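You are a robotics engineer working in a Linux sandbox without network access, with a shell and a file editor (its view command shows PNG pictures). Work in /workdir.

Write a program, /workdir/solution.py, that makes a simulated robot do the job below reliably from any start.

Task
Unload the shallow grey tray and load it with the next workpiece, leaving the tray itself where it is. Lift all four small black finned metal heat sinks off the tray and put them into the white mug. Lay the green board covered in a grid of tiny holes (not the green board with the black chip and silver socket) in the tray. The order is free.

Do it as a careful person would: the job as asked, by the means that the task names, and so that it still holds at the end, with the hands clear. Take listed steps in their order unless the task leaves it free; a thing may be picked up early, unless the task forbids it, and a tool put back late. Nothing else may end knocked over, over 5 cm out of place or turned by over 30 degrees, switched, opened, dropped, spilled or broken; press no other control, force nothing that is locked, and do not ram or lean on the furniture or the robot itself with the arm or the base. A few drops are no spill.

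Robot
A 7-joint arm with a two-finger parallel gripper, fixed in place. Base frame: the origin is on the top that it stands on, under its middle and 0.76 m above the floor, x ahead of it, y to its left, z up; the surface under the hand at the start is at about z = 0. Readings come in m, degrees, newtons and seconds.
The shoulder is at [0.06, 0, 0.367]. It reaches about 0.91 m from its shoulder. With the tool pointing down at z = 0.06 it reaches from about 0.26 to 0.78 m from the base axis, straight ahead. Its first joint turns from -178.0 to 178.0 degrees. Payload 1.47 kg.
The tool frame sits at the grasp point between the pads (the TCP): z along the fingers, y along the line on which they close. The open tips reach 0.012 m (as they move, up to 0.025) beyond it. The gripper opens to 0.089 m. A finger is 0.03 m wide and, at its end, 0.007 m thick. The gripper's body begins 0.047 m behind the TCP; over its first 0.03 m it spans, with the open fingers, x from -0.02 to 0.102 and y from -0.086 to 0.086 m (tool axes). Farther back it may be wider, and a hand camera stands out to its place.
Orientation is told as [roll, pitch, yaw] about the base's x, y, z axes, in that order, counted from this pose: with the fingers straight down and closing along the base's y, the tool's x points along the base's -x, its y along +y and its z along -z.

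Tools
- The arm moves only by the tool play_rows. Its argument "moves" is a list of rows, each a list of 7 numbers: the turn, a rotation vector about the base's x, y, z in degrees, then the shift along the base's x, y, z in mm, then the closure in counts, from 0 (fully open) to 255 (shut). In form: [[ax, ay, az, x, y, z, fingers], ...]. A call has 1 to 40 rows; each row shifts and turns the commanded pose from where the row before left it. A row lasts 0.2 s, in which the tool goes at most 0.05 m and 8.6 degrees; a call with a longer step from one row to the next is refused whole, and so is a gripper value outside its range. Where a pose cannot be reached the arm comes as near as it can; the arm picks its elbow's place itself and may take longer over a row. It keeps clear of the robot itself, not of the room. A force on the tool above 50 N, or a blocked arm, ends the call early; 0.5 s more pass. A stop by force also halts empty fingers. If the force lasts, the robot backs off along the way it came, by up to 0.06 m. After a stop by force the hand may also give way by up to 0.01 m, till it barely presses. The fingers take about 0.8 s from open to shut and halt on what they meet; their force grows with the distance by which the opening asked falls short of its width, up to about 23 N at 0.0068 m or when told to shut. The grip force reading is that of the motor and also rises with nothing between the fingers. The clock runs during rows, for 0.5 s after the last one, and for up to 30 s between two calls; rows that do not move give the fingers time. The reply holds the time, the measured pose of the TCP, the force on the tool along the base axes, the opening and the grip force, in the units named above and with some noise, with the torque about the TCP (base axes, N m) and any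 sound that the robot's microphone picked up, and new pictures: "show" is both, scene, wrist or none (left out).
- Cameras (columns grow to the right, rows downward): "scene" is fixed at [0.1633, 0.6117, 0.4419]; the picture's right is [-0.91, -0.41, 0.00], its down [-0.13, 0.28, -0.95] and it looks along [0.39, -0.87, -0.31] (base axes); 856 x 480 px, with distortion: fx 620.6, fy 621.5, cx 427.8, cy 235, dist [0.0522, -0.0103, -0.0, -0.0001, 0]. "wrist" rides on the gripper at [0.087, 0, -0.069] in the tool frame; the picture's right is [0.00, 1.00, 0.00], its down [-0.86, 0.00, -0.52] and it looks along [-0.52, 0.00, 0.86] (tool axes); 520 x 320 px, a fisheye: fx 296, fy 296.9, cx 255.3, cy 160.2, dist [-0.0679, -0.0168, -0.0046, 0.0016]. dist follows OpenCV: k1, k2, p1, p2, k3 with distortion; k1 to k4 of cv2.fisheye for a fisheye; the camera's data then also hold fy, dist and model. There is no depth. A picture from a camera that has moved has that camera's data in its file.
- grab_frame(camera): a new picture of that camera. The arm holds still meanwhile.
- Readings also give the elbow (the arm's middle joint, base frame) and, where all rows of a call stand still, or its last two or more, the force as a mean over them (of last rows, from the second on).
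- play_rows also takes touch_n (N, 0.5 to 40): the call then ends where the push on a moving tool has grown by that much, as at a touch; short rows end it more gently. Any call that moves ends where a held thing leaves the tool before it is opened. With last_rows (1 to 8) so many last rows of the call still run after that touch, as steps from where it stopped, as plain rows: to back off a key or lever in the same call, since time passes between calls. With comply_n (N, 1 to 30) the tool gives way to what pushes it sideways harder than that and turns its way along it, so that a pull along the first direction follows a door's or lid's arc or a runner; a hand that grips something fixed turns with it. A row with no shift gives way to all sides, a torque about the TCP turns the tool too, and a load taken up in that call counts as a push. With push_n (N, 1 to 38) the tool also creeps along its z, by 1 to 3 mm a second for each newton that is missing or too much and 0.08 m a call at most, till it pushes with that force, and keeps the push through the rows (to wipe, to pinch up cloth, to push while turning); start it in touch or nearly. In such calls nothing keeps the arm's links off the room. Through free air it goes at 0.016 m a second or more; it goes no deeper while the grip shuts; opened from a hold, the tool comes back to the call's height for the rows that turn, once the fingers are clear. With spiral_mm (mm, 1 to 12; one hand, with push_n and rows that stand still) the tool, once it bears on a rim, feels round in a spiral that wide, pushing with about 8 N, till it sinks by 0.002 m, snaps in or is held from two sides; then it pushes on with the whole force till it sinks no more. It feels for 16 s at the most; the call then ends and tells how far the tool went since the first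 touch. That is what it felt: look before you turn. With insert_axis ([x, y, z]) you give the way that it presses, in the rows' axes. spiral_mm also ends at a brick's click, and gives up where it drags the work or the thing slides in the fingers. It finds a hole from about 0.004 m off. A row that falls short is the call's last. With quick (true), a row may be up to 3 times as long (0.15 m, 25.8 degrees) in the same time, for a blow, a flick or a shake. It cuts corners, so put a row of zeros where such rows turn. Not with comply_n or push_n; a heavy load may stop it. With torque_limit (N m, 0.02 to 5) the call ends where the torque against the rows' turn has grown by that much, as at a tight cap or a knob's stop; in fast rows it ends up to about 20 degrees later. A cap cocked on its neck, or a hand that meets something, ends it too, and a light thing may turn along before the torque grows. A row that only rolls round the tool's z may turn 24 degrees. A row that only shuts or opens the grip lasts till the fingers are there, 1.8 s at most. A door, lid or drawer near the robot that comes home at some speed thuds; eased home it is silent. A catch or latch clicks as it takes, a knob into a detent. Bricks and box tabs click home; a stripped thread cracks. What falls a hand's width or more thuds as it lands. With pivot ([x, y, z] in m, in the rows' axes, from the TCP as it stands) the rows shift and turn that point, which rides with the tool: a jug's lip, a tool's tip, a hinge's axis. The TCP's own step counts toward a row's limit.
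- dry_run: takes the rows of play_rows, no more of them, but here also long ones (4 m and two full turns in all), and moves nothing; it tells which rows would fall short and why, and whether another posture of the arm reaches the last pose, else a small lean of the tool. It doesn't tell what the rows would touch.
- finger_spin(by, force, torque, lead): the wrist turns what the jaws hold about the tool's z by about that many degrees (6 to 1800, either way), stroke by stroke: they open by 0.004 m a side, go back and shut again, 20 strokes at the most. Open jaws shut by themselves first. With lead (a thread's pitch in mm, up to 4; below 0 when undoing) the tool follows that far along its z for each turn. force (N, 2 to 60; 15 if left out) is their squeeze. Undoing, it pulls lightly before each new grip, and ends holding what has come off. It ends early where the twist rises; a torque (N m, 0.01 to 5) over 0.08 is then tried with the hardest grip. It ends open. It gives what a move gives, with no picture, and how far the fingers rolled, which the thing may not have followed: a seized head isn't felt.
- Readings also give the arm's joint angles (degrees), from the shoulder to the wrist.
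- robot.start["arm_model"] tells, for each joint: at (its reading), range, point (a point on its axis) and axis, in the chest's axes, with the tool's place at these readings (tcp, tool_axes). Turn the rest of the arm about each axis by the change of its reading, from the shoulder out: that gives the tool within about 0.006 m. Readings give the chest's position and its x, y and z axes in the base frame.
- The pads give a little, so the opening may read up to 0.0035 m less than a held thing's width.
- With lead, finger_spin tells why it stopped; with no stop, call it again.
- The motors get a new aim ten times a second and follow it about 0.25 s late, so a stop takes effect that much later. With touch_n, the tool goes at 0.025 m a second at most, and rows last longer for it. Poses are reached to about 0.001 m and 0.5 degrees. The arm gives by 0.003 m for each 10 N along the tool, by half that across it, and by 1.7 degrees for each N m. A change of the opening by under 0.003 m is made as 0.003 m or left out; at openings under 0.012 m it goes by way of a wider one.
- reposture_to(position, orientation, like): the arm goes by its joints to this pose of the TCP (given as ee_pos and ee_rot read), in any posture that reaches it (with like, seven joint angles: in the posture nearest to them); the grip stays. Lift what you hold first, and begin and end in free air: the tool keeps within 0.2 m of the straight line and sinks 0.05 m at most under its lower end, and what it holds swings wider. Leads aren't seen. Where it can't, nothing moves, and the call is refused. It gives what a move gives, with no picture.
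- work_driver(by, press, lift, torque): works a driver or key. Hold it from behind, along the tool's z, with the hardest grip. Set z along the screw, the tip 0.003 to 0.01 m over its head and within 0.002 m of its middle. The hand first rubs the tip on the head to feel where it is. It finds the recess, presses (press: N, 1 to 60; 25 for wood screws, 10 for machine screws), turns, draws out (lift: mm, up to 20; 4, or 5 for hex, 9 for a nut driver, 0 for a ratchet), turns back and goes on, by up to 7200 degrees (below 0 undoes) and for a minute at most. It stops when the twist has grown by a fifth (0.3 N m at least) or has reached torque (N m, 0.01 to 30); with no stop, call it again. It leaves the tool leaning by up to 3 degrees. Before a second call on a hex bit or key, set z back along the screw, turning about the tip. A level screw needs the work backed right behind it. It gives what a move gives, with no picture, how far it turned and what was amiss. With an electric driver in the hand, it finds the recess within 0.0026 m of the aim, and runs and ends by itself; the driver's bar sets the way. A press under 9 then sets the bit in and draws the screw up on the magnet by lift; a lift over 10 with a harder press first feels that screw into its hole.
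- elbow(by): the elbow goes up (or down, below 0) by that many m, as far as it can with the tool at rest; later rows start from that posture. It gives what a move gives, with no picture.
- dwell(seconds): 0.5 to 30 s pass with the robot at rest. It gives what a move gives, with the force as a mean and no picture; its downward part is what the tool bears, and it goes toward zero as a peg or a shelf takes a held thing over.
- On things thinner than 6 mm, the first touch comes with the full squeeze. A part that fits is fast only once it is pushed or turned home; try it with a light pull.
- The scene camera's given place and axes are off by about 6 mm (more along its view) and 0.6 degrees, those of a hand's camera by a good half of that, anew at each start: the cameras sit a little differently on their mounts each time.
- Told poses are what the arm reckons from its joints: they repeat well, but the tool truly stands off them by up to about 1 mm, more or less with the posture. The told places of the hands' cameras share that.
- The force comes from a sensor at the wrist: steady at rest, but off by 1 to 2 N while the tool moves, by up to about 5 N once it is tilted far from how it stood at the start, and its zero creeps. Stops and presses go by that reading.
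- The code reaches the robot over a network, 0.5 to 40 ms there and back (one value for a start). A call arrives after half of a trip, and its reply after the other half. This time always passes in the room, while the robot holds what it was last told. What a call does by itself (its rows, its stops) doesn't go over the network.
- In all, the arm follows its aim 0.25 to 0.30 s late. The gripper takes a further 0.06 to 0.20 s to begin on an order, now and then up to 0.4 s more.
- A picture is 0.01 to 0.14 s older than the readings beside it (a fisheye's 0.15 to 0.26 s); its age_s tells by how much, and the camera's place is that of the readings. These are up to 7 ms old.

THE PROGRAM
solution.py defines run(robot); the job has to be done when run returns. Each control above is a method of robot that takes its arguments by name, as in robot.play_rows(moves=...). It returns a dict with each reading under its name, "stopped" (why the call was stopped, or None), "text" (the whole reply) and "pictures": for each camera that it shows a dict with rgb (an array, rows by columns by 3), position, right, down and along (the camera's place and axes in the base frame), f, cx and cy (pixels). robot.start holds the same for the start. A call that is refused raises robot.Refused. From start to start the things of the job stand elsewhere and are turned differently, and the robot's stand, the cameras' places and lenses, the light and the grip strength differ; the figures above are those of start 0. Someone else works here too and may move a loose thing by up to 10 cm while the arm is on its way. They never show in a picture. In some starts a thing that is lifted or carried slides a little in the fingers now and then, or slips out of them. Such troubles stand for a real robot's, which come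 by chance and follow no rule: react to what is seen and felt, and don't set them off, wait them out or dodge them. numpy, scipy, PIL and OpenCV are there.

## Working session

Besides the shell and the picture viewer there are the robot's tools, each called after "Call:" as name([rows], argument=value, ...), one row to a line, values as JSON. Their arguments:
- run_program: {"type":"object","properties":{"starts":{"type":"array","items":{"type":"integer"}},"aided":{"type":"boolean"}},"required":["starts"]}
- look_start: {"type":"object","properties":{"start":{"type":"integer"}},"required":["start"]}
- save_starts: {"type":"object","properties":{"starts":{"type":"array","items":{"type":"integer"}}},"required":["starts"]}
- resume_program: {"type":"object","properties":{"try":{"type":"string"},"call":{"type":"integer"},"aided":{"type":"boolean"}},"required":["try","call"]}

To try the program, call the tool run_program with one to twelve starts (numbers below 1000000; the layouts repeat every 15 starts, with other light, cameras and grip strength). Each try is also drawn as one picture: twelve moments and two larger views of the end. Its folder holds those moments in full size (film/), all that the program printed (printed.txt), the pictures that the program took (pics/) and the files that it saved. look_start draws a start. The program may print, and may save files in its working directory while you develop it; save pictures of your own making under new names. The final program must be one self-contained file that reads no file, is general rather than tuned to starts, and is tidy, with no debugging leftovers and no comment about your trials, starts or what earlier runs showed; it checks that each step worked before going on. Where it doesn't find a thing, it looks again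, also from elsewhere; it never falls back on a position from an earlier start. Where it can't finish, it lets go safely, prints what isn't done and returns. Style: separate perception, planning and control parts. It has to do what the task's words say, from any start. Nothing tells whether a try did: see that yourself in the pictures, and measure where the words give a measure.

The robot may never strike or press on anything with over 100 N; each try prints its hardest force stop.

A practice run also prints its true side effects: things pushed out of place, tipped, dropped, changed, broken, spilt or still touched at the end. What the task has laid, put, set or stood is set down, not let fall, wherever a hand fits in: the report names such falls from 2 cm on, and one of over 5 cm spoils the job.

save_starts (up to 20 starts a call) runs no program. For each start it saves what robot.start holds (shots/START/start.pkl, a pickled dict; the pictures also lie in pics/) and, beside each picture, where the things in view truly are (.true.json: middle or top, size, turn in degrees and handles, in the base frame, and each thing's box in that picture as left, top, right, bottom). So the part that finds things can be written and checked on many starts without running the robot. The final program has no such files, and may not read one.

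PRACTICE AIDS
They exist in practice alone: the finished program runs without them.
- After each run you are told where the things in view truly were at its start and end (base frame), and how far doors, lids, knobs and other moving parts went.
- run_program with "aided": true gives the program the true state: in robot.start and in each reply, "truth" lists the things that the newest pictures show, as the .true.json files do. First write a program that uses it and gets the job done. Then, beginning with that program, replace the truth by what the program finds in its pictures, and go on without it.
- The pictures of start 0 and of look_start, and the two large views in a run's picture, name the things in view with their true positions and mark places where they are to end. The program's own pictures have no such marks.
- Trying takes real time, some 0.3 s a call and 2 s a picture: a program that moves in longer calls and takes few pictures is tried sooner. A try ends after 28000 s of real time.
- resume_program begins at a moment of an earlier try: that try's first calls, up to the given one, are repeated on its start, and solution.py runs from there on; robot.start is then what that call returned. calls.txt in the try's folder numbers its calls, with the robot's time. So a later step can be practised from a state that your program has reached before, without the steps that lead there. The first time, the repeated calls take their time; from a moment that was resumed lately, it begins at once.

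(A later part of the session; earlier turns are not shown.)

```bash
cd /workdir && ls && ls dev runs && cat src/00_head* src/10_geometry* src/20_picture* src/22_finders*
```

```text
dev
pics
runs
shots
solution.py
src
src_v1
src_v2
src_v3
start0
dev:
aided_main.py
build.sh
cam.py
collect.py
ev.py
explib.py
inject.sh
kin.py
load.py
loop.py
loop.sh
moves.py
sheet.py
show.py
show.sh
solution_019.py
sub.py
sum.py
surveys.py
tail.py

runs:
003_start2
004_start2
005_start2
006_start2
007_start0
007_start1
007_start3
007_start4
007_start5
007_start6
007_start7
007_start8
008_start0
008_start1
008_start2
009_start0
009_start1
009_start2
010_start10
010_start11
010_start12
010_start13
010_start14
010_start15
010_start16
010_start17
010_start18
010_start9
011_start17
011_start3
011_start30
011_start4
011_start5
011_start6
012_start0
012_start2
012_start3
012_start4
012_start7
013_start0
013_start1
013_start10
013_start15
013_start2
013_start3
013_start4
013_start5
013_start6
013_start7
013_start8
013_start9
014_start0
014_start1
014_start2
014_start3
014_start4
014_start5
015_start1
015_start19
015_start20
015_start21
015_start22
015_start23
015_start24
015_start25
015_start26
015_start27
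015_start28
015_start45
016_start46
016_start47
016_start48
016_start49
016_start50
016_start51
016_start53
016_start60
017_start50
017_start61
017_start62
017_start63
017_start64
017_start66
017_start75
017_start90
018_start105
018_start63
018_start68
018_start70
019_start120
019_start121
019_start122
019_start123
019_start124
019_start125
019_start126
019_start127
019_start128
019_start129
019_start130
019_start131
020_start124
020_start125
020_start128
020_start130
021_start200
021_start201
021_start202
021_start203
021_start204
021_start210
"""Move the four heat sinks from the grey tray into the mug, then lay the perforated board in it.

Lengths are in metres and angles in degrees, in the robot's base frame unless said otherwise.
"""
from contextlib import suppress
from copy import copy
from dataclasses import dataclass, replace
from itertools import product

import cv2
import numpy as np
from scipy.optimize import least_squares
from scipy.spatial.transform import Rotation

FULL_OPENING = 0.089


# ---------------------------------------------------------------------------
# Geometry
# ---------------------------------------------------------------------------

UP = np.array([0.0, 0.0, 1.0])
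TOOL_DOWN = np.diag([-1.0, 1.0, -1.0])


def wrap(angle, period=360.0):
    return (angle + period / 2) % period - period / 2


def unit(v):
    return np.asarray(v, float) / np.linalg.norm(v)


def capped(v, limit):
    return v * limit / max(np.linalg.norm(v), limit)


def heading(angle):
    return np.array([np.cos(np.radians(angle)), np.sin(np.radians(angle)), 0.0])


def bearing(v):
    return float(np.degrees(np.arctan2(v[1], v[0])))


def at_height(point, z):
    return np.array([point[0], point[1], z], float)


def flat_distance(a, b):
    return float(np.hypot(a[0] - b[0], a[1] - b[1]))


def turn(vector):
    """Rotation matrix of a rotation vector given in degrees."""
    return Rotation.from_rotvec(np.radians(vector)).as_matrix()


def turn_vector(matrix):
    return np.degrees(Rotation.from_matrix(matrix).as_rotvec())


def turn_between(a, b):
    """The least rotation vector that turns one direction into another."""
    axis = np.cross(a, b)
    size = np.linalg.norm(axis)
    return axis / max(size, 1e-9) * np.degrees(np.arctan2(size, np.dot(a, b)))


def hand_rotation(camera_side, lean=(0.0, 0.0, 0.0)):
    """Fingers down with the camera at a bearing, then leant by a rotation vector."""
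    return turn(lean) @ turn(UP * (camera_side + 180.0)) @ TOOL_DOWN


def lean_towards(angle, amount):
    """The lean that points the fingers towards a bearing."""
    return amount * heading(angle - 90.0)


def side_and_lean(rotation):
    """Inverse of hand_rotation."""
    lean = turn_between(-UP, rotation[:, 2])
    return bearing(turn(-lean) @ rotation[:, 0]), lean


def box_corners(xs, ys, zs):
    return np.array([[x, y, z] for x in xs for y in ys for z in zs])


def circle(radius, z):
    return np.array([radius * heading(angle) + z * UP for angle in range(0, 360, 6)])


def rounded_ring(length, width, radius, z):
    """Points round a level rectangle with rounded corners, anticlockwise."""
    return np.array([[sx * (length / 2 - radius), sy * (width / 2 - radius), z]
                     + radius * heading(90 * k + step)
                     for k, (sx, sy) in enumerate([(1, 1), (-1, 1), (-1, -1), (1, -1)])
                     for step in np.linspace(0, 90, 9)])


@dataclass(frozen=True)
class Pose:
    position: np.ndarray
    rotation: np.ndarray

    @staticmethod
    def level(position, yaw=0.0):
        return Pose(np.asarray(position, float), turn(UP * yaw))

    @property
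    def yaw(self):
        return bearing(self.rotation[:, 0])

    def to_world(self, points):
        return self.position + np.asarray(points) @ self.rotation.T

    def to_local(self, points):
        return (np.asarray(points) - self.position) @ self.rotation

    def seen_from(self, frame):
        return Pose(frame.to_local(self.position), frame.rotation.T @ self.rotation)

    def placed_in(self, frame):
        return Pose(frame.to_world(self.position), frame.rotation @ self.rotation)

    def moved(self, change):
        """Shifted by three numbers (m) and turned about its origin by three more (degrees)."""
        return Pose(self.position + change[:3], turn(change[3:]) @ self.rotation)

    def turned_about(self, pivot, vector):
        return Pose(pivot + turn(vector) @ (self.position - pivot), turn(vector) @ self.rotation)

    def squared(self, direction, limit):
        """With its nearest axis turned onto a direction, if that is within a limit."""
        cosines = direction @ self.rotation
        nearest = np.abs(cosines).argmax()
        vector = turn_between(np.sign(cosines[nearest]) * self.rotation[:, nearest], direction)
        return self.turned_about(self.position, vector) if np.linalg.norm(vector) < limit else self

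    def shifted(self, offset):
        return Pose(self.position + offset, self.rotation)

    def at_height(self, z):
        return Pose(at_height(self.position, z), self.rotation)

    def backed(self, distance):
        """Drawn back along its own z."""
        return self.shifted(-distance * self.rotation[:, 2])


# ---------------------------------------------------------------------------
# Perception: pictures
# ---------------------------------------------------------------------------

def finger_reach(opening):
    """How far the fingertips stand out beyond the TCP."""
    return 0.025 - 0.013 * (opening / FULL_OPENING) ** 3


def finger_boxes(opening):
    """Corners of boxes round the fingers and their links, in the tool frame."""
    half, tip = opening / 2, finger_reach(opening)
    parts = [((-0.017, 0.017), (-0.002, 0.009), (-0.045, 0.002)),
             ((-0.015, 0.015), (0.000, 0.016), (-0.050, -0.008)),
             ((-0.018, 0.018), (0.000, 0.024), (-0.075, -0.038)),
             ((-0.012, 0.012), (0.010, 0.055), (-0.075, -0.050))]
    return [box_corners(xs, sign * (half + np.array(ys)), tip + np.array(zs))
            for xs, ys, zs in parts for sign in (1, -1)]


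def told_camera(data):
    axes = np.array([data[k] for k in ("right", "down", "along")], float).T
    return Pose(np.array(data["position"], float), Rotation.from_matrix(axes).as_matrix())


class Picture:
    """A picture as images of grey, log brightness and greenness, with its camera's pose and
    how far that may be off."""

    def __init__(self, data, camera, doubt=0.0):
        self.camera, self.doubt = camera, doubt
        self.focal = np.array([data["f"], data.get("fy", data["f"])])
        self.middle = np.array([data["cx"], data["cy"]])
        self.dist = np.array(data.get("dist", np.zeros(5)), float)
        self.fisheye = data.get("model") == "fisheye"
        rgb = cv2.GaussianBlur(np.asarray(data["rgb"], np.float32), (0, 0), 0.7)
        self.rgb = rgb / float(np.percentile(rgb.mean(axis=2), 98))
        self.grey = self.rgb.mean(axis=2)
        self.light = np.log(self.grey + 0.03)
        logs = np.log(self.rgb + 0.06)
        self.green = logs[..., 1] - (logs[..., 0] + logs[..., 2]) / 2
        self.usable = np.ones(self.grey.shape, np.float32)
        if self.fisheye:
            v, u = np.indices(self.grey.shape)
            self.usable[np.hypot(u - self.middle[0], v - self.middle[1]) > 0.92 * self.focal[0]] = 0

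    def hide(self, corners):
        """Leave out what a convex thing covers."""
        pixels = np.round(self.project(corners)).astype(np.int32)
        cv2.fillConvexPoly(self.usable, cv2.convexHull(pixels), 0.0)

    def with_green_dark(self):
        """A copy whose grey image shows only colour: the greener, the darker."""
        other = copy(self)
        other.grey = np.exp(4 * (np.median(self.green) - self.green))
        return other

    def project(self, points):
        local = self.camera.to_local(points)
        xy, depth, k = local[..., :2], local[..., 2], self.dist
        radius = np.maximum(np.hypot(xy[..., 0], xy[..., 1]), 1e-9)
        if self.fisheye:
            angle = np.minimum(np.arctan2(radius, depth), 1.25)
            a = angle ** 2
            bent = angle * (1 + a * (k[0] + a * (k[1] + a * (k[2] + a * k[3]))))
        else:
            slope = np.minimum(radius / np.maximum(depth, 1e-6), 1.5)
            a = slope ** 2
            bent = slope * (1 + a * (k[0] + a * (k[1] + a * k[4])))
        return xy * (bent / radius)[..., None] * self.focal + self.middle

    def read(self, image, pixels):
        """Values of one of this picture's images at pixels; zero outside of it."""
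        grid = np.asarray(pixels, np.float32)
        rows = grid.reshape(-1, grid.shape[-2], 2)
        values = cv2.remap(image, rows, None, cv2.INTER_LINEAR)
        return values.reshape(grid.shape[:-1] + image.shape[2:])

    def typical(self, image, points, percentile=50):
        """The level of one of this picture's images over the points that it shows."""
        pixels = self.project(points)
        values = self.read(image, pixels)[self.shows(pixels)]
        return float(np.percentile(values, percentile)) if len(values) else np.nan

    def shows(self, pixels):
        return self.read(self.usable, pixels) > 0.99

    def raised(self, point, z):
        """The place at another height that this picture shows at the same pixel."""
        ray = self.camera.position - point
        return point + ray * (z - point[2]) / ray[2]

    def pixel_size(self, point):
        return float(np.linalg.norm(point - self.camera.position) / self.focal[0])


def plan_grid(half_width, step):
    """Points of a level square round the origin; columns run along x and rows along y."""
    offsets = np.arange(-round(half_width / step), round(half_width / step) + 1) * step
    x, y = np.meshgrid(offsets, offsets)
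    return np.stack([x, y, np.zeros_like(x)], axis=-1)


# ---------------------------------------------------------------------------
# Perception: fitting shapes to the edges in pictures
# ---------------------------------------------------------------------------

def spread_along(lines, count):
    """Evenly spread points on a list of (from, to) lines, with the lines' directions."""
    lines = np.asarray(lines, float)
    spans = lines[:, 1] - lines[:, 0]
    lengths = np.linalg.norm(spans, axis=1)
    ends = np.cumsum(lengths)
    marks = (np.arange(count) + 0.5) / count * ends[-1]
    index = np.searchsorted(ends, marks)
    directions = spans[index] / lengths[index, None]
    return lines[index, 1] - (ends[index] - marks)[:, None] * directions, directions


def closed(ring):
    return np.stack([ring, np.roll(ring, -1, axis=0)], axis=1)


def silhouette(corners, eye):
    """The corners of a convex thing that bound it, anticlockwise as the eye sees them."""
    rays = corners - eye
    along = unit(rays.mean(axis=0))
    right = unit(np.cross(along, [0.6, 0.64, 0.48]))
    flat = rays @ np.array([right, np.cross(right, along)]).T / (rays @ along)[:, None]
    return corners[cv2.convexHull(flat.astype(np.float32), returnPoints=False)[:, 0]]


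def find_edges(picture, points, directions, reach):
    """Near each point of a line, the best edge within reach (pixels) that is brighter on
    the line's right: its pixel, its normal and its contrast."""
    pixels = picture.project(points)
    along = picture.project(points + 0.001 * directions) - pixels
    normals = along[:, ::-1] * [-1, 1] / np.maximum(np.linalg.norm(along, axis=1), 1e-9)[:, None]
    offsets = np.arange(-reach - 1.5, reach + 1.6, 0.5)
    line = pixels[:, None] + offsets[:, None] * normals[:, None]
    grey, shown = picture.read(picture.grey, line), picture.shows(line)
    rise = (grey[:, 4:] - grey[:, :-4]) * (shown[:, 4:] & shown[:, :-4])
    level = (grey[:, 4:] + grey[:, :-4]) / 2 + 0.05
    liking = np.exp(-0.5 * (offsets[3:-3] / reach) ** 2)
    rows = np.arange(len(points))
    best = (rise[:, 1:-1] / np.sqrt(level[:, 1:-1]) * liking).argmax(axis=1) + 1
    before, peak, after = (rise[rows, best + k] for k in (-1, 0, 1))
    fraction = np.clip((after - before) / np.maximum(4 * peak - 2 * (before + after), 1e-6), -1, 1)
    found = pixels + (offsets[best + 2] + 0.5 * fraction)[:, None] * normals
    return found, normals, np.where(picture.shows(pixels), peak / level[rows, best], np.nan)


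@dataclass(frozen=True)
class Fit:
    """A pose, how well the pictures agree with it (0 to 1) and the share that they show."""
    pose: Pose
    quality: float
    visible: float


def ranked(fits, least_quality, least_visible):
    """The poses of the good fits, best first, one for each place."""
    poses = []
    for fit in sorted(fits, key=lambda fit: -fit.quality):
        if (fit.quality >= least_quality and fit.visible >= least_visible
                and all(flat_distance(fit.pose.position, p.position) > 0.015 for p in poses)):
            poses.append(fit.pose)
    return poses


def fit_edges(pictures, outline, first, spread, reaches):
    """Move a shape till its outline lies on edges. outline(eye) gives points and directions in
    the shape's frame; spread tells how unsure the first pose is (see Pose.moved)."""
    steps = np.diag(np.asarray(spread, float))[np.nonzero(spread)]
    change = np.zeros(len(steps))
    for reach in reaches:
        pose, marks = first.moved(change @ steps), []
        for picture in pictures:
            points, directions = outline(pose.to_local(picture.camera.position))
            marks.append((picture, points, *find_edges(
                picture, pose.to_world(points), directions @ pose.rotation.T, reach)))

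        def gaps(x):
            moved = first.moved(x @ steps)
            return np.concatenate([np.sum((p.project(moved.to_world(points)) - found) * normals, 1)
                                   for p, points, found, normals, _ in marks])

        contrast = np.concatenate([mark[4] for mark in marks])
        trust = np.clip(np.nan_to_num(contrast) / 0.2, 0, 1)
        gap = gaps(change)
        slopes = np.array([gaps(change + 0.01 * e) - gap for e in np.eye(len(steps))]).T / 0.01
        offset = gap - slopes @ change
        for scale in reach * np.array([1.0, 0.5, 0.25, 0.25, 0.25]):
            weighted = slopes.T * trust ** 2 / (1 + (gap / scale) ** 2)
            change = -np.linalg.solve(weighted @ slopes + np.eye(len(steps)), weighted @ offset)
            change = np.clip(change, -3, 3)
            gap = offset + slopes @ change
    visible = ~np.isnan(contrast)
    tolerance = 0.7 + 0.0005 / min(p.pixel_size(first.position) for p in pictures)
    agreeing = np.sum((np.abs(gap) < tolerance) & (trust > 0.4))
    return Fit(first.moved(change @ steps), agreeing / max(visible.sum(), 1), visible.mean())


# ---------------------------------------------------------------------------
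# Perception: the hand camera's mount
# ---------------------------------------------------------------------------

def pad_outline():
    """The edges of the open fingers' pads that the hand camera sees against the room."""
    inner, outer, tip = FULL_OPENING / 2, FULL_OPENING / 2 + 0.0076, 0.0098
    lines = np.array([[[-0.0145, inner, tip - 0.028], [-0.0145, inner, tip - 0.005]],
                      [[-0.0105, inner, tip], [0.0105, inner, tip]],
                      [[0.015, inner + 0.003, tip], [0.015, outer - 0.001, tip]],
                      [[0.015, outer, tip - 0.002], [0.015, outer, tip - 0.013]]])
    return spread_along(np.r_[lines[:, ::-1], lines * [1, -1, 1]], 120)


def camera_shift(frames):
    """How far the hand camera sits off its told place, in its own axes, judged by where the
    open fingers appear. frames are (picture data, hand pose) with different backgrounds."""
    cameras = [(told_camera(data), hand) for data, hand in frames]
    mount = Pose(np.mean([hand.to_local(c.position) for c, hand in cameras], axis=0),
                 Rotation.from_matrix([hand.rotation.T @ c.rotation for c, hand in cameras])
                 .mean().as_matrix())
    brightest = np.max([data["rgb"] for data, _ in frames], axis=0)
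    picture = Picture({**frames[0][0], "rgb": brightest}, mount)
    fit = fit_edges([picture], lambda eye: pad_outline(), Pose.level([0, 0, 0]),
                    [0.01, 0.01, 0.01, 0, 0, 0], (32, 24, 16, 8, 4, 2))
    return -fit.pose.position @ mount.rotation if fit.quality > 0.92 else None


# ---------------------------------------------------------------------------
# Perception: searching a picture as if seen from above
# ---------------------------------------------------------------------------

class PlanView:
    """A level square of the room as a picture shows it."""

    def __init__(self, picture, centre, half_width, step):
        self.picture, self.step = picture, step
        self.points = centre + plan_grid(half_width, step)
        self.pixels = picture.project(self.points)
        self.shown = picture.shows(self.pixels)

    def image(self, source):
        values = self.picture.read(source, self.pixels)
        return np.where(self.shown, values, np.median(source)).astype(np.float32)

    def stencil(self, half_width, yaw):
        """The x and y of a kernel's cells in the frame of a thing turned by yaw."""
        cells = plan_grid(half_width, self.step) @ turn(UP * yaw)
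        return cells[..., 0], cells[..., 1]

    def best(self, scores, yaws, count, spacing):
        """Poses at the highest peaks of the score maps, one map for each yaw."""
        scores = np.asarray(scores, np.float32)
        top = np.where(self.shown, scores.max(axis=0), -np.inf).astype(np.float32)
        size = 2 * round(spacing / self.step) + 1
        peaks = np.argwhere((top >= cv2.dilate(top, np.ones((size, size)))) & (top > 0))
        peaks = sorted(map(tuple, peaks), key=lambda cell: -top[cell])[:count]
        return [Pose.level(self.points[r, c], yaws[scores[:, r, c].argmax()]) for r, c in peaks]


def mean_under(image, mask):
    return cv2.filter2D(image, -1, (mask / mask.sum()).astype(np.float32))


def convex_outline(corners, count):
    return lambda eye: spread_along(closed(silhouette(corners, eye)), count)


def if_dark(fit, picture, inside, outside, margin):
    """The fit, marked down unless the points inside are darker than those outside and not green."""
    darker = picture.typical(picture.light, outside, 40) - picture.typical(picture.light, inside)
    greener = picture.typical(picture.green, inside) - np.median(picture.green)
    factor = np.clip(darker / margin, 0, 1) * np.clip((0.16 - greener) / 0.08, 0, 1)
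    return replace(fit, quality=fit.quality * np.nan_to_num(factor))


# ---------------------------------------------------------------------------
# Perception: the tray (its origin is the middle of its underside, x is along its length)
# ---------------------------------------------------------------------------

TRAY_HALF = np.array([0.075, 0.040])
TRAY_INNER_HALF = np.array([0.068, 0.034])
TRAY_RIM, TRAY_FLOOR = 0.012, 0.0035
TRAY_OUTLINE = convex_outline(np.r_[rounded_ring(0.146, 0.076, 0.007, TRAY_RIM),
                                    rounded_ring(0.148, 0.078, 0.007, 0.0)], 100)


def tray_guesses(picture, centre, radius):
    """Dark oblongs of the tray's size with something brighter on every side."""
    view = PlanView(picture, at_height(centre, TRAY_RIM / 2), radius, 0.004)
    light, yaws, scores = view.image(picture.light), np.arange(0, 180, 7.5), []
    for yaw in yaws:
        x, y = view.stencil(0.1, yaw)
        sides = [(sign * a - half, np.abs(b) < 0.8 * other) for sign in (1, -1)
                 for a, b, (half, other) in ((x, y, TRAY_HALF), (y, x, TRAY_HALF[::-1]))]
        scores.append(np.min([mean_under(light, beside & (np.abs(out - 0.014) < 0.007))
                              - mean_under(light, beside & (np.abs(out + 0.008) < 0.007))
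                              for out, beside in sides], axis=0))
    return [Pose.level(at_height(p.position + shift * heading(p.yaw), 0.0), p.yaw + angle)
            for p in view.best(scores, yaws, 4, 0.04)
            for shift, angle in ((0, 0), (0, -25), (0, 25), (-0.014, 0), (0.014, 0))]


def tray_ring(margin, z):
    """Points round the tray, a margin outside of its edge."""
    return spread_along(closed(rounded_ring(*2 * (TRAY_HALF + margin), 0.007, z)), 120)[0]


def tray_fit(picture, guess):
    spread = [0.015, 0.015, picture.doubt, 0, 0, 10]
    fit = fit_edges([picture], TRAY_OUTLINE, guess, spread, (12, 8, 5, 3, 2))
    inside, outside = (fit.pose.to_world(tray_ring(m, TRAY_RIM / 2)) for m in (-0.011, 0.012))
    return if_dark(fit, picture, inside, outside, 0.25)


def find_trays(picture, centre, radius, *last_seen):
    guesses = [*last_seen, *tray_guesses(picture, centre, radius)]
    return ranked([tray_fit(picture, guess) for guess in guesses], 0.55, 0.6)


def within_tray(tray, points, margin):
    return bool(np.all(np.abs(tray.to_local(points)[..., :2]) < TRAY_INNER_HALF + margin))


# ---------------------------------------------------------------------------
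# Perception: the mug (its origin is the middle of its foot)
# ---------------------------------------------------------------------------

MUG_RADIUS, MUG_BORE, MUG_HEIGHT = 0.039, 0.0355, 0.095


def mug_outline(eye):
    """The bright body's silhouette, and the rim's near side against the shaded inside."""
    body = silhouette(np.r_[circle(MUG_RADIUS, MUG_HEIGHT), circle(0.038, 0.005)], eye)
    bore = closed(circle(MUG_BORE, MUG_HEIGHT))
    near_side = bore[bore[:, 0, :2] @ unit(eye[:2]) > 0.012]
    return spread_along(np.r_[closed(body[::-1]), near_side], 140)


def wall_guesses(picture, centre, radius):
    """Places where an upright cylinder of the mug's size would be evenly white and brighter
    than what shows beside and above it."""
    view = PlanView(picture, at_height(centre, 0.0), radius, 0.005)
    away = (view.points - picture.camera.position) * [1, 1, 0]
    away /= np.maximum(np.linalg.norm(away, axis=-1, keepdims=True), 1e-6)
    across = np.cross(UP, away)

    def light(back, aside, heights=(0.02, 0.05, 0.08)):
        foot = view.points + back * away + aside * across
        return np.array([picture.read(picture.light, picture.project(foot + z * UP))
                         for z in heights])

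    wall = np.concatenate([light(-0.037, 0.012 * k) for k in (-1, 0, 1)])
    steps = [np.mean(light(-0.022, 0.032 * s) - light(0.0, 0.048 * s), axis=0) for s in (1, -1)]
    steps.append(wall.mean(axis=0) - light(0.048, 0.0, (MUG_HEIGHT + 0.008,))[0])
    score = np.mean(np.minimum(steps, 0.8), axis=0) + np.min(steps, axis=0) / 2 - wall.std(axis=0)
    view.shown = picture.shows(picture.project(view.points - MUG_RADIUS * away + 0.07 * UP))
    return view.best([score], [0.0], 10, 0.02)


def rim_guesses(picture, centre, radius):
    """Places where a ring of the rim's size, at its height, is brighter than its two sides."""
    view = PlanView(picture, at_height(centre, MUG_HEIGHT), radius, 0.0015)
    light, shown = view.image(picture.light), view.shown.astype(np.float32)
    x, y = view.stencil(0.05, 0.0)
    distance, angle = np.hypot(x, y), np.degrees(np.arctan2(y, x))
    steps = []
    for middle in range(0, 360, 20):
        inside, rim, outside = (
            (np.abs(distance - r) < 0.002) & (np.abs(wrap(angle - middle)) < 10)
            for r in (MUG_BORE - 0.003, MUG_BORE + 0.002, MUG_RADIUS + 0.004))
        step = sum(np.clip(mean_under(light, rim) - mean_under(light, side), -0.6, most)
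                   for side, most in ((inside, 0.5), (outside, 0.2)))
        steps.append(step * (mean_under(shown, inside | outside) > 0.9))
    view.shown[:] = True
    return [peak.at_height(0.0) for peak in view.best([np.mean(steps, axis=0)], [0.0], 3, 0.02)]


def mug_fit(picture, guess):
    spread = [0.015, 0.015, picture.doubt, 0, 0, 0]
    return fit_edges([picture], mug_outline, guess, spread, (12, 6, 3, 2))


def find_mugs(picture, centre, radius):
    guesses = [Pose.level(at_height(centre, 0.0)), *wall_guesses(picture, centre, radius),
               *rim_guesses(picture, centre, min(radius, 0.2))]
    return ranked([mug_fit(picture, guess) for guess in guesses], 0.55, 0.5)


# ---------------------------------------------------------------------------
# Perception: the heat sinks (the origin is in the middle; they may rest on any face)
# ---------------------------------------------------------------------------

SINK_HALF = np.array([0.0115, 0.0125, 0.008])
SINK_CORNERS = box_corners(*np.outer(SINK_HALF, [-1, 1]))
SINK_OUTLINE = convex_outline(0.96 * SINK_CORNERS, 48)
SINK_RESTS = [np.eye(3), turn([90, 0, 0]), turn([0, 90, 0])]


def sink_extent(sink, direction):
    """How far the heat sink reaches from its middle in a direction."""
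    return float(np.abs(direction @ sink.rotation) @ SINK_HALF)


def brightness_at(picture, place):
    return picture.typical(picture.light, place + circle(0.005, 0.0))


def sink_guesses(picture, centre, radius):
    """Small spots that are darker than what lies round them."""
    view = PlanView(picture, centre, radius, 0.002)
    light = view.image(picture.light)
    x, y = view.stencil(0.03, 0.0)
    distance, angle = np.hypot(x, y), np.degrees(np.arctan2(y, x))
    around = [mean_under(light, (np.abs(distance - 0.022) < 0.005) & (np.abs(wrap(angle - a)) < 23))
              for a in range(0, 360, 45)]
    score = np.mean(np.sort(around, axis=0)[1:5], axis=0) - mean_under(light, distance < 0.011)
    return view.best([score - 0.15], [0.0], 8, 0.012)


def sink_fit(pictures, centres, spread):
    """The best fit near some places, over the faces that it may rest on and its turns."""
    guesses = [Pose(centre, turn(UP * yaw) @ rest)
               for centre, rest, yaw in product(centres, SINK_RESTS, range(0, 180, 30))]
    fits = [fit_edges(pictures, SINK_OUTLINE, guess, spread, (6, 4, 3, 2)) for guess in guesses]
    fit = max(fits, key=lambda f: f.quality * f.visible - 3 * sink_extent(f.pose, UP))
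    middle = fit.pose.position
    return if_dark(fit, pictures[0], middle + circle(0.005, 0.0), middle + circle(0.025, 0.0), 0.5)


def sink_seen_again(picture, sink):
    """The heat sink's pose in a close picture, or None if it is not where it was."""
    fit = fit_edges([picture], SINK_OUTLINE, sink, [0.002, 0.002, 0, 0, 0, 3], (10, 6, 4, 2))
    middle = fit.pose.position
    fit = if_dark(fit, picture, middle + circle(0.006, 0.0), middle + circle(0.025, 0.0), 0.3)
    return fit.pose if fit.quality > 0.35 else None


def black_on(tray, picture, place):
    """Whether something blacker than the tray's floor lies in it at a place."""
    floor = picture.typical(picture.light, tray.to_world(tray_ring(-0.011, TRAY_RIM / 2)), 60)
    return within_tray(tray, place, 0.006) and brightness_at(picture, place) < floor - 0.45


def sinks_on(tray, picture):
    """The heat sinks that lie flat in the tray."""
    centre = tray.position + (TRAY_FLOOR + SINK_HALF[2]) * UP
    fits = [sink_fit([picture], [guess.position], [0.004, 0.004, 0, 0, 0, 12])
            for guess in sink_guesses(picture, centre, 0.1)]
    return [sink for sink in ranked(fits, 0.5, 0.9) if black_on(tray, picture, sink.position)]


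def loose_sink_fits(pictures, centre):
    """Fits of heat sinks at any height and lean near a place, from several pictures."""
    fits = []
    for spot in [centre] + [guess.position for guess in sink_guesses(pictures[0], centre, 0.11)]:
        centres = [pictures[0].raised(spot, z) for z in (0.012, 0.028)]
        fits.append(sink_fit(pictures, centres, [0.005, 0.005, 0.006, 7, 7, 12]))
    return [fit for fit in fits if brightness_at(pictures[0], fit.pose.position) < -1.7]


def settled(sink, tray):
    """The heat sink, level and on the bench or the tray's floor if it is nearly so."""
    sink = sink.squared(UP, 14)
    floor = TRAY_FLOOR * within_tray(tray, sink.position, 0.0)
    gap = sink.position[2] - sink_extent(sink, UP) - floor
    return sink.shifted(-gap * UP) if gap < 0.005 else sink


def darkened_places(before, after, centre, radius):
    """Where something small and dark has turned up between two pictures from one place."""
    old, new = (PlanView(picture, centre, radius, 0.002) for picture in (before, after))
    change = (old.image(before.light) - new.image(after.light)) * (old.shown & new.shown)
    score = mean_under(change, np.hypot(*new.stencil(0.01, 0.0)) < 0.008)
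    return [peak.position for peak in new.best([score - 0.6], [0.0], 3, 0.02)]
```

```bash
cd /workdir && cat src/23_relief* src/24_board* src/30_kin*
```

```text
# ---------------------------------------------------------------------------
# Perception: whatever else lies about
# ---------------------------------------------------------------------------

def relief(pictures, centre, half_width):
    """Points on the edges in the first picture, at the heights where the others show them too."""
    view = PlanView(pictures[0], at_height(centre, 0.0), half_width, 0.001)
    eye, heights = pictures[0].camera.position, np.arange(-0.004, 0.07, 0.0015)
    rays = (eye - view.points) / eye[2]

    def local(image):
        return cv2.GaussianBlur(image, (0, 0), 2.5)

    first = view.image(pictures[0].light)
    variance = local(first ** 2) - local(first) ** 2

    def likeness(picture, height):
        pixels = picture.project(view.points + height * rays)
        other = picture.read(picture.light, pixels)
        mean = local(other)
        shared = local(first * other) - local(first) * mean
        total = variance + local(other ** 2) - mean ** 2 + 2e-4
        return 2 * shared / total * picture.shows(pixels)

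    scores = np.array([np.mean([likeness(p, z) for p in pictures[1:]], axis=0) for z in heights])
    best = heights[scores.argmax(axis=0)]
    rival = np.where(np.abs(heights[:, None, None] - best) > 0.008, scores, 0).max(axis=0)
    slopes = [(1000 * cv2.Sobel(first, -1, *order)).astype(np.int16) for order in ((1, 0), (0, 1))]
    sure = (1 - scores.max(axis=0) < np.minimum(0.15, 0.6 * (1 - rival))) & view.shown
    edges = cv2.Canny(*slopes, 100, 150, L2gradient=True) > 0
    return (view.points + best[..., None] * rays)[sure & edges & (best > 0.004)]


# ---------------------------------------------------------------------------
# Perception: the perforated board (origin in the middle of its top face, pin headers along y)
# ---------------------------------------------------------------------------

BOARD_HALF = np.array([0.0265, 0.0315])
BOARD_CORNERS = box_corners(*np.outer(BOARD_HALF, [-1, 1]), [0.0])
BOARD_TOP = 0.0048
HEADER_X, HEADER_WIDTH, HEADER_HEIGHT = 0.025, 0.002, 0.0085
BOARD_OUTLINE = convex_outline(np.r_[1.015 * BOARD_CORNERS, BOARD_CORNERS - 0.0016 * UP,
                                     box_corners(*[(-0.026, 0.026)] * 2, [HEADER_HEIGHT])], 80)
FACE_UP, FACE_DOWN = np.eye(3), turn([0, 180, 0])


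def leans(board):
    return abs(board.rotation[2, 2]) < 0.95


def board_look(x, y, eye):
    """Brightness and greenness of the board, and where each of the two is known. The grid of
    tinned holes is too fine to resolve and shows as an even, paler field; the back is plain."""
    def within(margin):
        return (np.abs(x) < BOARD_HALF[0] + margin) & (np.abs(y) < BOARD_HALF[1] + margin)

    if eye[2] < 0:
        return [(-1.0 * within(0.0), within(0.003)), (0.3 * within(0.0), within(0.003))]
    header = np.zeros(x.shape, bool)
    for foot in (-HEADER_X, HEADER_X):
        top = foot + (foot - eye[0]) * HEADER_HEIGHT / (eye[2] - HEADER_HEIGHT)
        header |= (x > min(foot, top) - 0.0015) & (x < max(foot, top) + 0.0015)
    x, y = np.abs(x), np.abs(y)
    parts = [header & (y < 0.026), (x < 0.0205) & (y < 0.0225),
             (x < 0.019) & (np.abs(y - 0.0265) < 0.0012), within(0.0)]
    light = np.select(parts, [-0.5, 0.0, -0.3, -0.8], -0.3)
    green = np.select(parts, [0.0, 0.17, 0.27, 0.42], 0.0)
    return [(light, (x < BOARD_HALF[0] - 0.002) & (y < BOARD_HALF[1] - 0.001)),
            (green, within(0.003))]


def board_guesses(picture, centre, radius, face):
    """Places where the picture correlates with the board's look."""
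    view = PlanView(picture, centre, radius, 0.002)
    images = [cv2.GaussianBlur(view.image(i), (0, 0), 0.7) for i in (picture.light, picture.green)]
    yaws, scores = np.arange(0, 180, 10), ([], [])
    for yaw in yaws:
        looks = board_look(*view.stencil(0.046, yaw), face[2])
        for image, (look, known), likeness in zip(images, looks, scores):
            look = cv2.GaussianBlur(look, (0, 0), 0.9)
            kernel = known * (look - look[known].mean()) / look[known].std() / known.sum()
            variance = mean_under(image ** 2, known) - mean_under(image, known) ** 2
            likeness.append(cv2.filter2D(image, -1, kernel) / np.sqrt(np.abs(variance) + 1e-3))
    peaks = view.best(np.add(*scores), yaws, 5, 0.02) + view.best(scores[1], yaws, 2, 0.02)
    return [Pose(peak.position, turn(UP * (peak.yaw + offset)) @ face)
            for peak in peaks for offset in (0, 90)]


def well_shown(picture, pixels):
    """Which cells of a grid the picture shows together with their neighbours."""
    return cv2.erode(picture.shows(pixels).astype(np.uint8), np.ones((5, 5))) > 0


def face_fit(pictures, guess, spread):
    """Move a board that lies face up till the pictures match its look best."""
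    cells = plan_grid(0.038, 0.001)
    x, y = cells[..., 0], cells[..., 1]
    steps = np.diag(np.asarray(spread, float))[np.nonzero(spread)]
    pose, change = guess, np.zeros(len(steps))
    for blur in (2.5, 1.3):
        layers, shares = [], []
        for picture in pictures:
            shown = well_shown(picture, picture.project(pose.to_world(cells)))
            shares.append(shown.mean())
            looks = board_look(x, y, pose.to_local(picture.camera.position))
            for image, (look, known) in zip((picture.light, picture.green), looks):
                used = known & shown
                if used.sum() < 500:
                    return Fit(guess, 0.0, 0.0)
                shading = np.linalg.qr(np.c_[np.ones(used.sum()), x[used], y[used]])[0]

                def pattern(values, used=used, shading=shading):
                    values = cv2.GaussianBlur(values, (0, 0), blur)[used]
                    values = values - shading @ (shading.T @ values)
                    return values / (np.linalg.norm(values) + 1e-6)

                layers.append((picture, image, pattern, pattern(look)))

        def misfit(amounts):
            points = guess.moved(amounts @ steps).to_world(cells)
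            return np.concatenate([pattern(p.read(image, p.project(points))) - wanted
                                   for p, image, pattern, wanted in layers] + [0.03 * amounts])

        def slopes(amounts):
            return np.array([misfit(amounts + e) - misfit(amounts - e)
                             for e in 0.03 * np.eye(len(steps))]).T / 0.06

        change = least_squares(misfit, change, slopes, max_nfev=10, ftol=1e-3).x
        pose = guess.moved(change @ steps)
    likeness = 1 - np.sum(misfit(change)[:-len(steps)] ** 2) / (2 * len(layers))
    return Fit(pose, likeness, min(shares))


def outline_fit(pictures, guess, spread):
    """Fit the board's silhouette, as darker or else as greener than what is behind it."""
    return max((fit_edges(views, BOARD_OUTLINE, guess, spread, (12, 8, 5, 3, 2))
                for views in (pictures, [picture.with_green_dark() for picture in pictures])),
               key=lambda fit: fit.quality)


def back_fit(pictures, guess, spread):
    """Fit the outline of a board that lies face down; it must be plain and green inside."""
    fit = outline_fit(pictures, guess, spread)
    picture, inside = pictures[0], fit.pose.to_world(plan_grid(0.022, 0.001))
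    pixels = picture.project(inside)
    light = picture.read(picture.light, pixels)
    grain = (light - cv2.GaussianBlur(light, (0, 0), 3))[well_shown(picture, pixels)]
    plain = len(grain) > 500 and np.std(grain) < 0.05
    green = picture.typical(picture.green, inside, 75) > np.median(picture.green) + 0.065
    return replace(fit, quality=(0.3 + 0.7 * fit.quality) * (plain and green))


def board_fit(pictures, guess):
    """From several pictures, the board's lean is found too. Seen aslant, its silhouette tells
    its pose better than its look does."""
    lean = 5 * (len(pictures) > 1)
    spread = [0.006, 0.006, 0.005, lean, lean, 10]
    if guess.to_local(pictures[0].camera.position)[2] < 0:
        return back_fit(pictures, guess, spread)
    fit = face_fit(pictures, guess, spread)
    outlines = [outline_fit(pictures, pose, spread) for pose in (guess, fit.pose) if leans(pose)]
    for outline in sorted(outlines, key=lambda outline: -outline.quality):
        if leans(outline.pose) and outline.quality > 0.7:
            return replace(outline, quality=(fit.quality + outline.quality) / 2)
    return fit


def board_is_gone(picture, board):
    """Whether a close picture shows the board's place, and the board is not there."""
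    fit = board_fit([picture], board)
    sight = unit(board.position - picture.camera.position)
    aside = np.linalg.norm(np.cross(fit.pose.position - board.position, sight))
    return fit.visible > 0.5 and (fit.quality < 0.5 or aside > 0.006)


def find_boards(picture, centre, radius, faces, least_quality=0.5):
    return ranked([board_fit([picture], guess) for face in faces
                   for guess in board_guesses(picture, centre, radius, face)], least_quality, 0.7)


def leaning_board_fits(pictures, centre):
    """Fits of a board that leans on something near a place, from several pictures."""
    fits = []
    for level in board_guesses(pictures[0], centre, 0.1, FACE_UP):
        middle = pictures[0].raised(level.position, 0.028)
        for face, angle in product((FACE_UP, FACE_DOWN), range(0, 360, 90)):
            guess = Pose(middle, turn(45 * heading(level.yaw + angle)) @ level.rotation @ face)
            fits.append(outline_fit(pictures, guess, [0.006, 0.006, 0.006, 10, 10, 10]))
    return [board_fit(pictures, fit.pose) for fit in sorted(fits, key=lambda f: -f.quality)[:4]]


def board_in(tray, picture):
    """The board's pose if it lies within the tray's walls, else None."""
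    floor = picture.typical(picture.green, tray.to_world(tray_ring(-0.011, TRAY_FLOOR)), 30)
    centre = tray.position + (TRAY_FLOOR + BOARD_TOP) * UP
    for board in find_boards(picture, centre, 0.05, (FACE_UP, FACE_DOWN)):
        green = picture.typical(picture.green, board.to_world(plan_grid(0.022, 0.002)), 30)
        if green > floor + 0.05 and within_tray(tray, board.to_world(BOARD_CORNERS), 0.004):
            return board
    return None


# ---------------------------------------------------------------------------
# Planning: the arm's reach and posture
# ---------------------------------------------------------------------------

class Kinematics:
    """The arm's joints, from the model that the robot tells."""

    def __init__(self, start):
        model = start["arm_model"]
        origin, axes = np.array(start["chest position"]), np.array(start["chest axes"])
        self.zero = np.array(model["at"])
        self.limits = np.array(model["range"], float)
        self.points = origin + np.array(model["point"]) @ axes
        self.axes = np.array([unit(a) for a in np.array(model["axis"]) @ axes])
        self.tcp = origin + np.array(model["tcp"]) @ axes
        self.tool = Rotation.from_matrix((np.array(model["tool_axes"]) @ axes).T).as_matrix()
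        self.shoulder, elbow, wrist = self.points[[1, 3, 4]]
        self.span = np.linalg.norm(elbow - self.shoulder) + np.linalg.norm(wrist - elbow)
        self.hand_length = self.axes[6] @ (self.tcp - wrist)
        self.hand_offset = np.linalg.norm(np.cross(self.axes[6], self.tcp - wrist))

    def forward(self, joints):
        """The hand's pose and the elbow's place."""
        steps = turn(self.axes * (np.asarray(joints) - self.zero)[:, None])
        rotation, shift, points = np.eye(3), np.zeros(3), []
        for point, step in zip(self.points, steps):
            points.append(rotation @ point + shift)
            shift = shift + rotation @ (point - step @ point)
            rotation = rotation @ step
        return Pose(rotation @ self.tcp + shift, rotation @ self.tool), points[3]

    def posture(self, pose, aside, distance):
        """Joints for a pose with the elbow a distance aside from the shoulder."""
        outward = bearing(pose.position - self.shoulder)
        sign = np.sign(aside @ heading(outward + 90))
        roll = wrap(outward - side_and_lean(pose.rotation)[0] - 35 * sign)
        first = np.array([outward + 50 * sign, 35, -55 * sign, 120, 40 * sign, 50, roll])

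        def misfit(joints):
            hand, elbow = self.forward(joints)
            return np.r_[hand.position - pose.position,
                         0.004 * turn_vector(hand.rotation @ pose.rotation.T),
                         0.1 * ((elbow - self.shoulder) @ aside - distance)]

        low, high = self.limits.T
        return least_squares(misfit, np.clip(first, low + 1, high - 1), bounds=(low, high)).x

    def slack(self, pose):
        """By how much the arm could stretch farther at a pose, in metres."""
        along = pose.rotation[:, 2]
        to_hand = pose.position - self.hand_length * along - self.shoulder
        across = np.linalg.norm(np.cross(to_hand, along)) - self.hand_offset
        return self.span - np.hypot(to_hand @ along, across)

    def within_reach(self, pose, pivot, outward=None, margin=0.01):
        """The pose, leant outward about a pivot as little as reaching it takes; else None."""
        outward = bearing(pivot - self.shoulder) if outward is None else outward
        for amount in range(0, 46):
            leant = pose.turned_about(pivot, lean_towards(outward, amount))
            if self.slack(leant) > margin:
                return leant
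        return None
```

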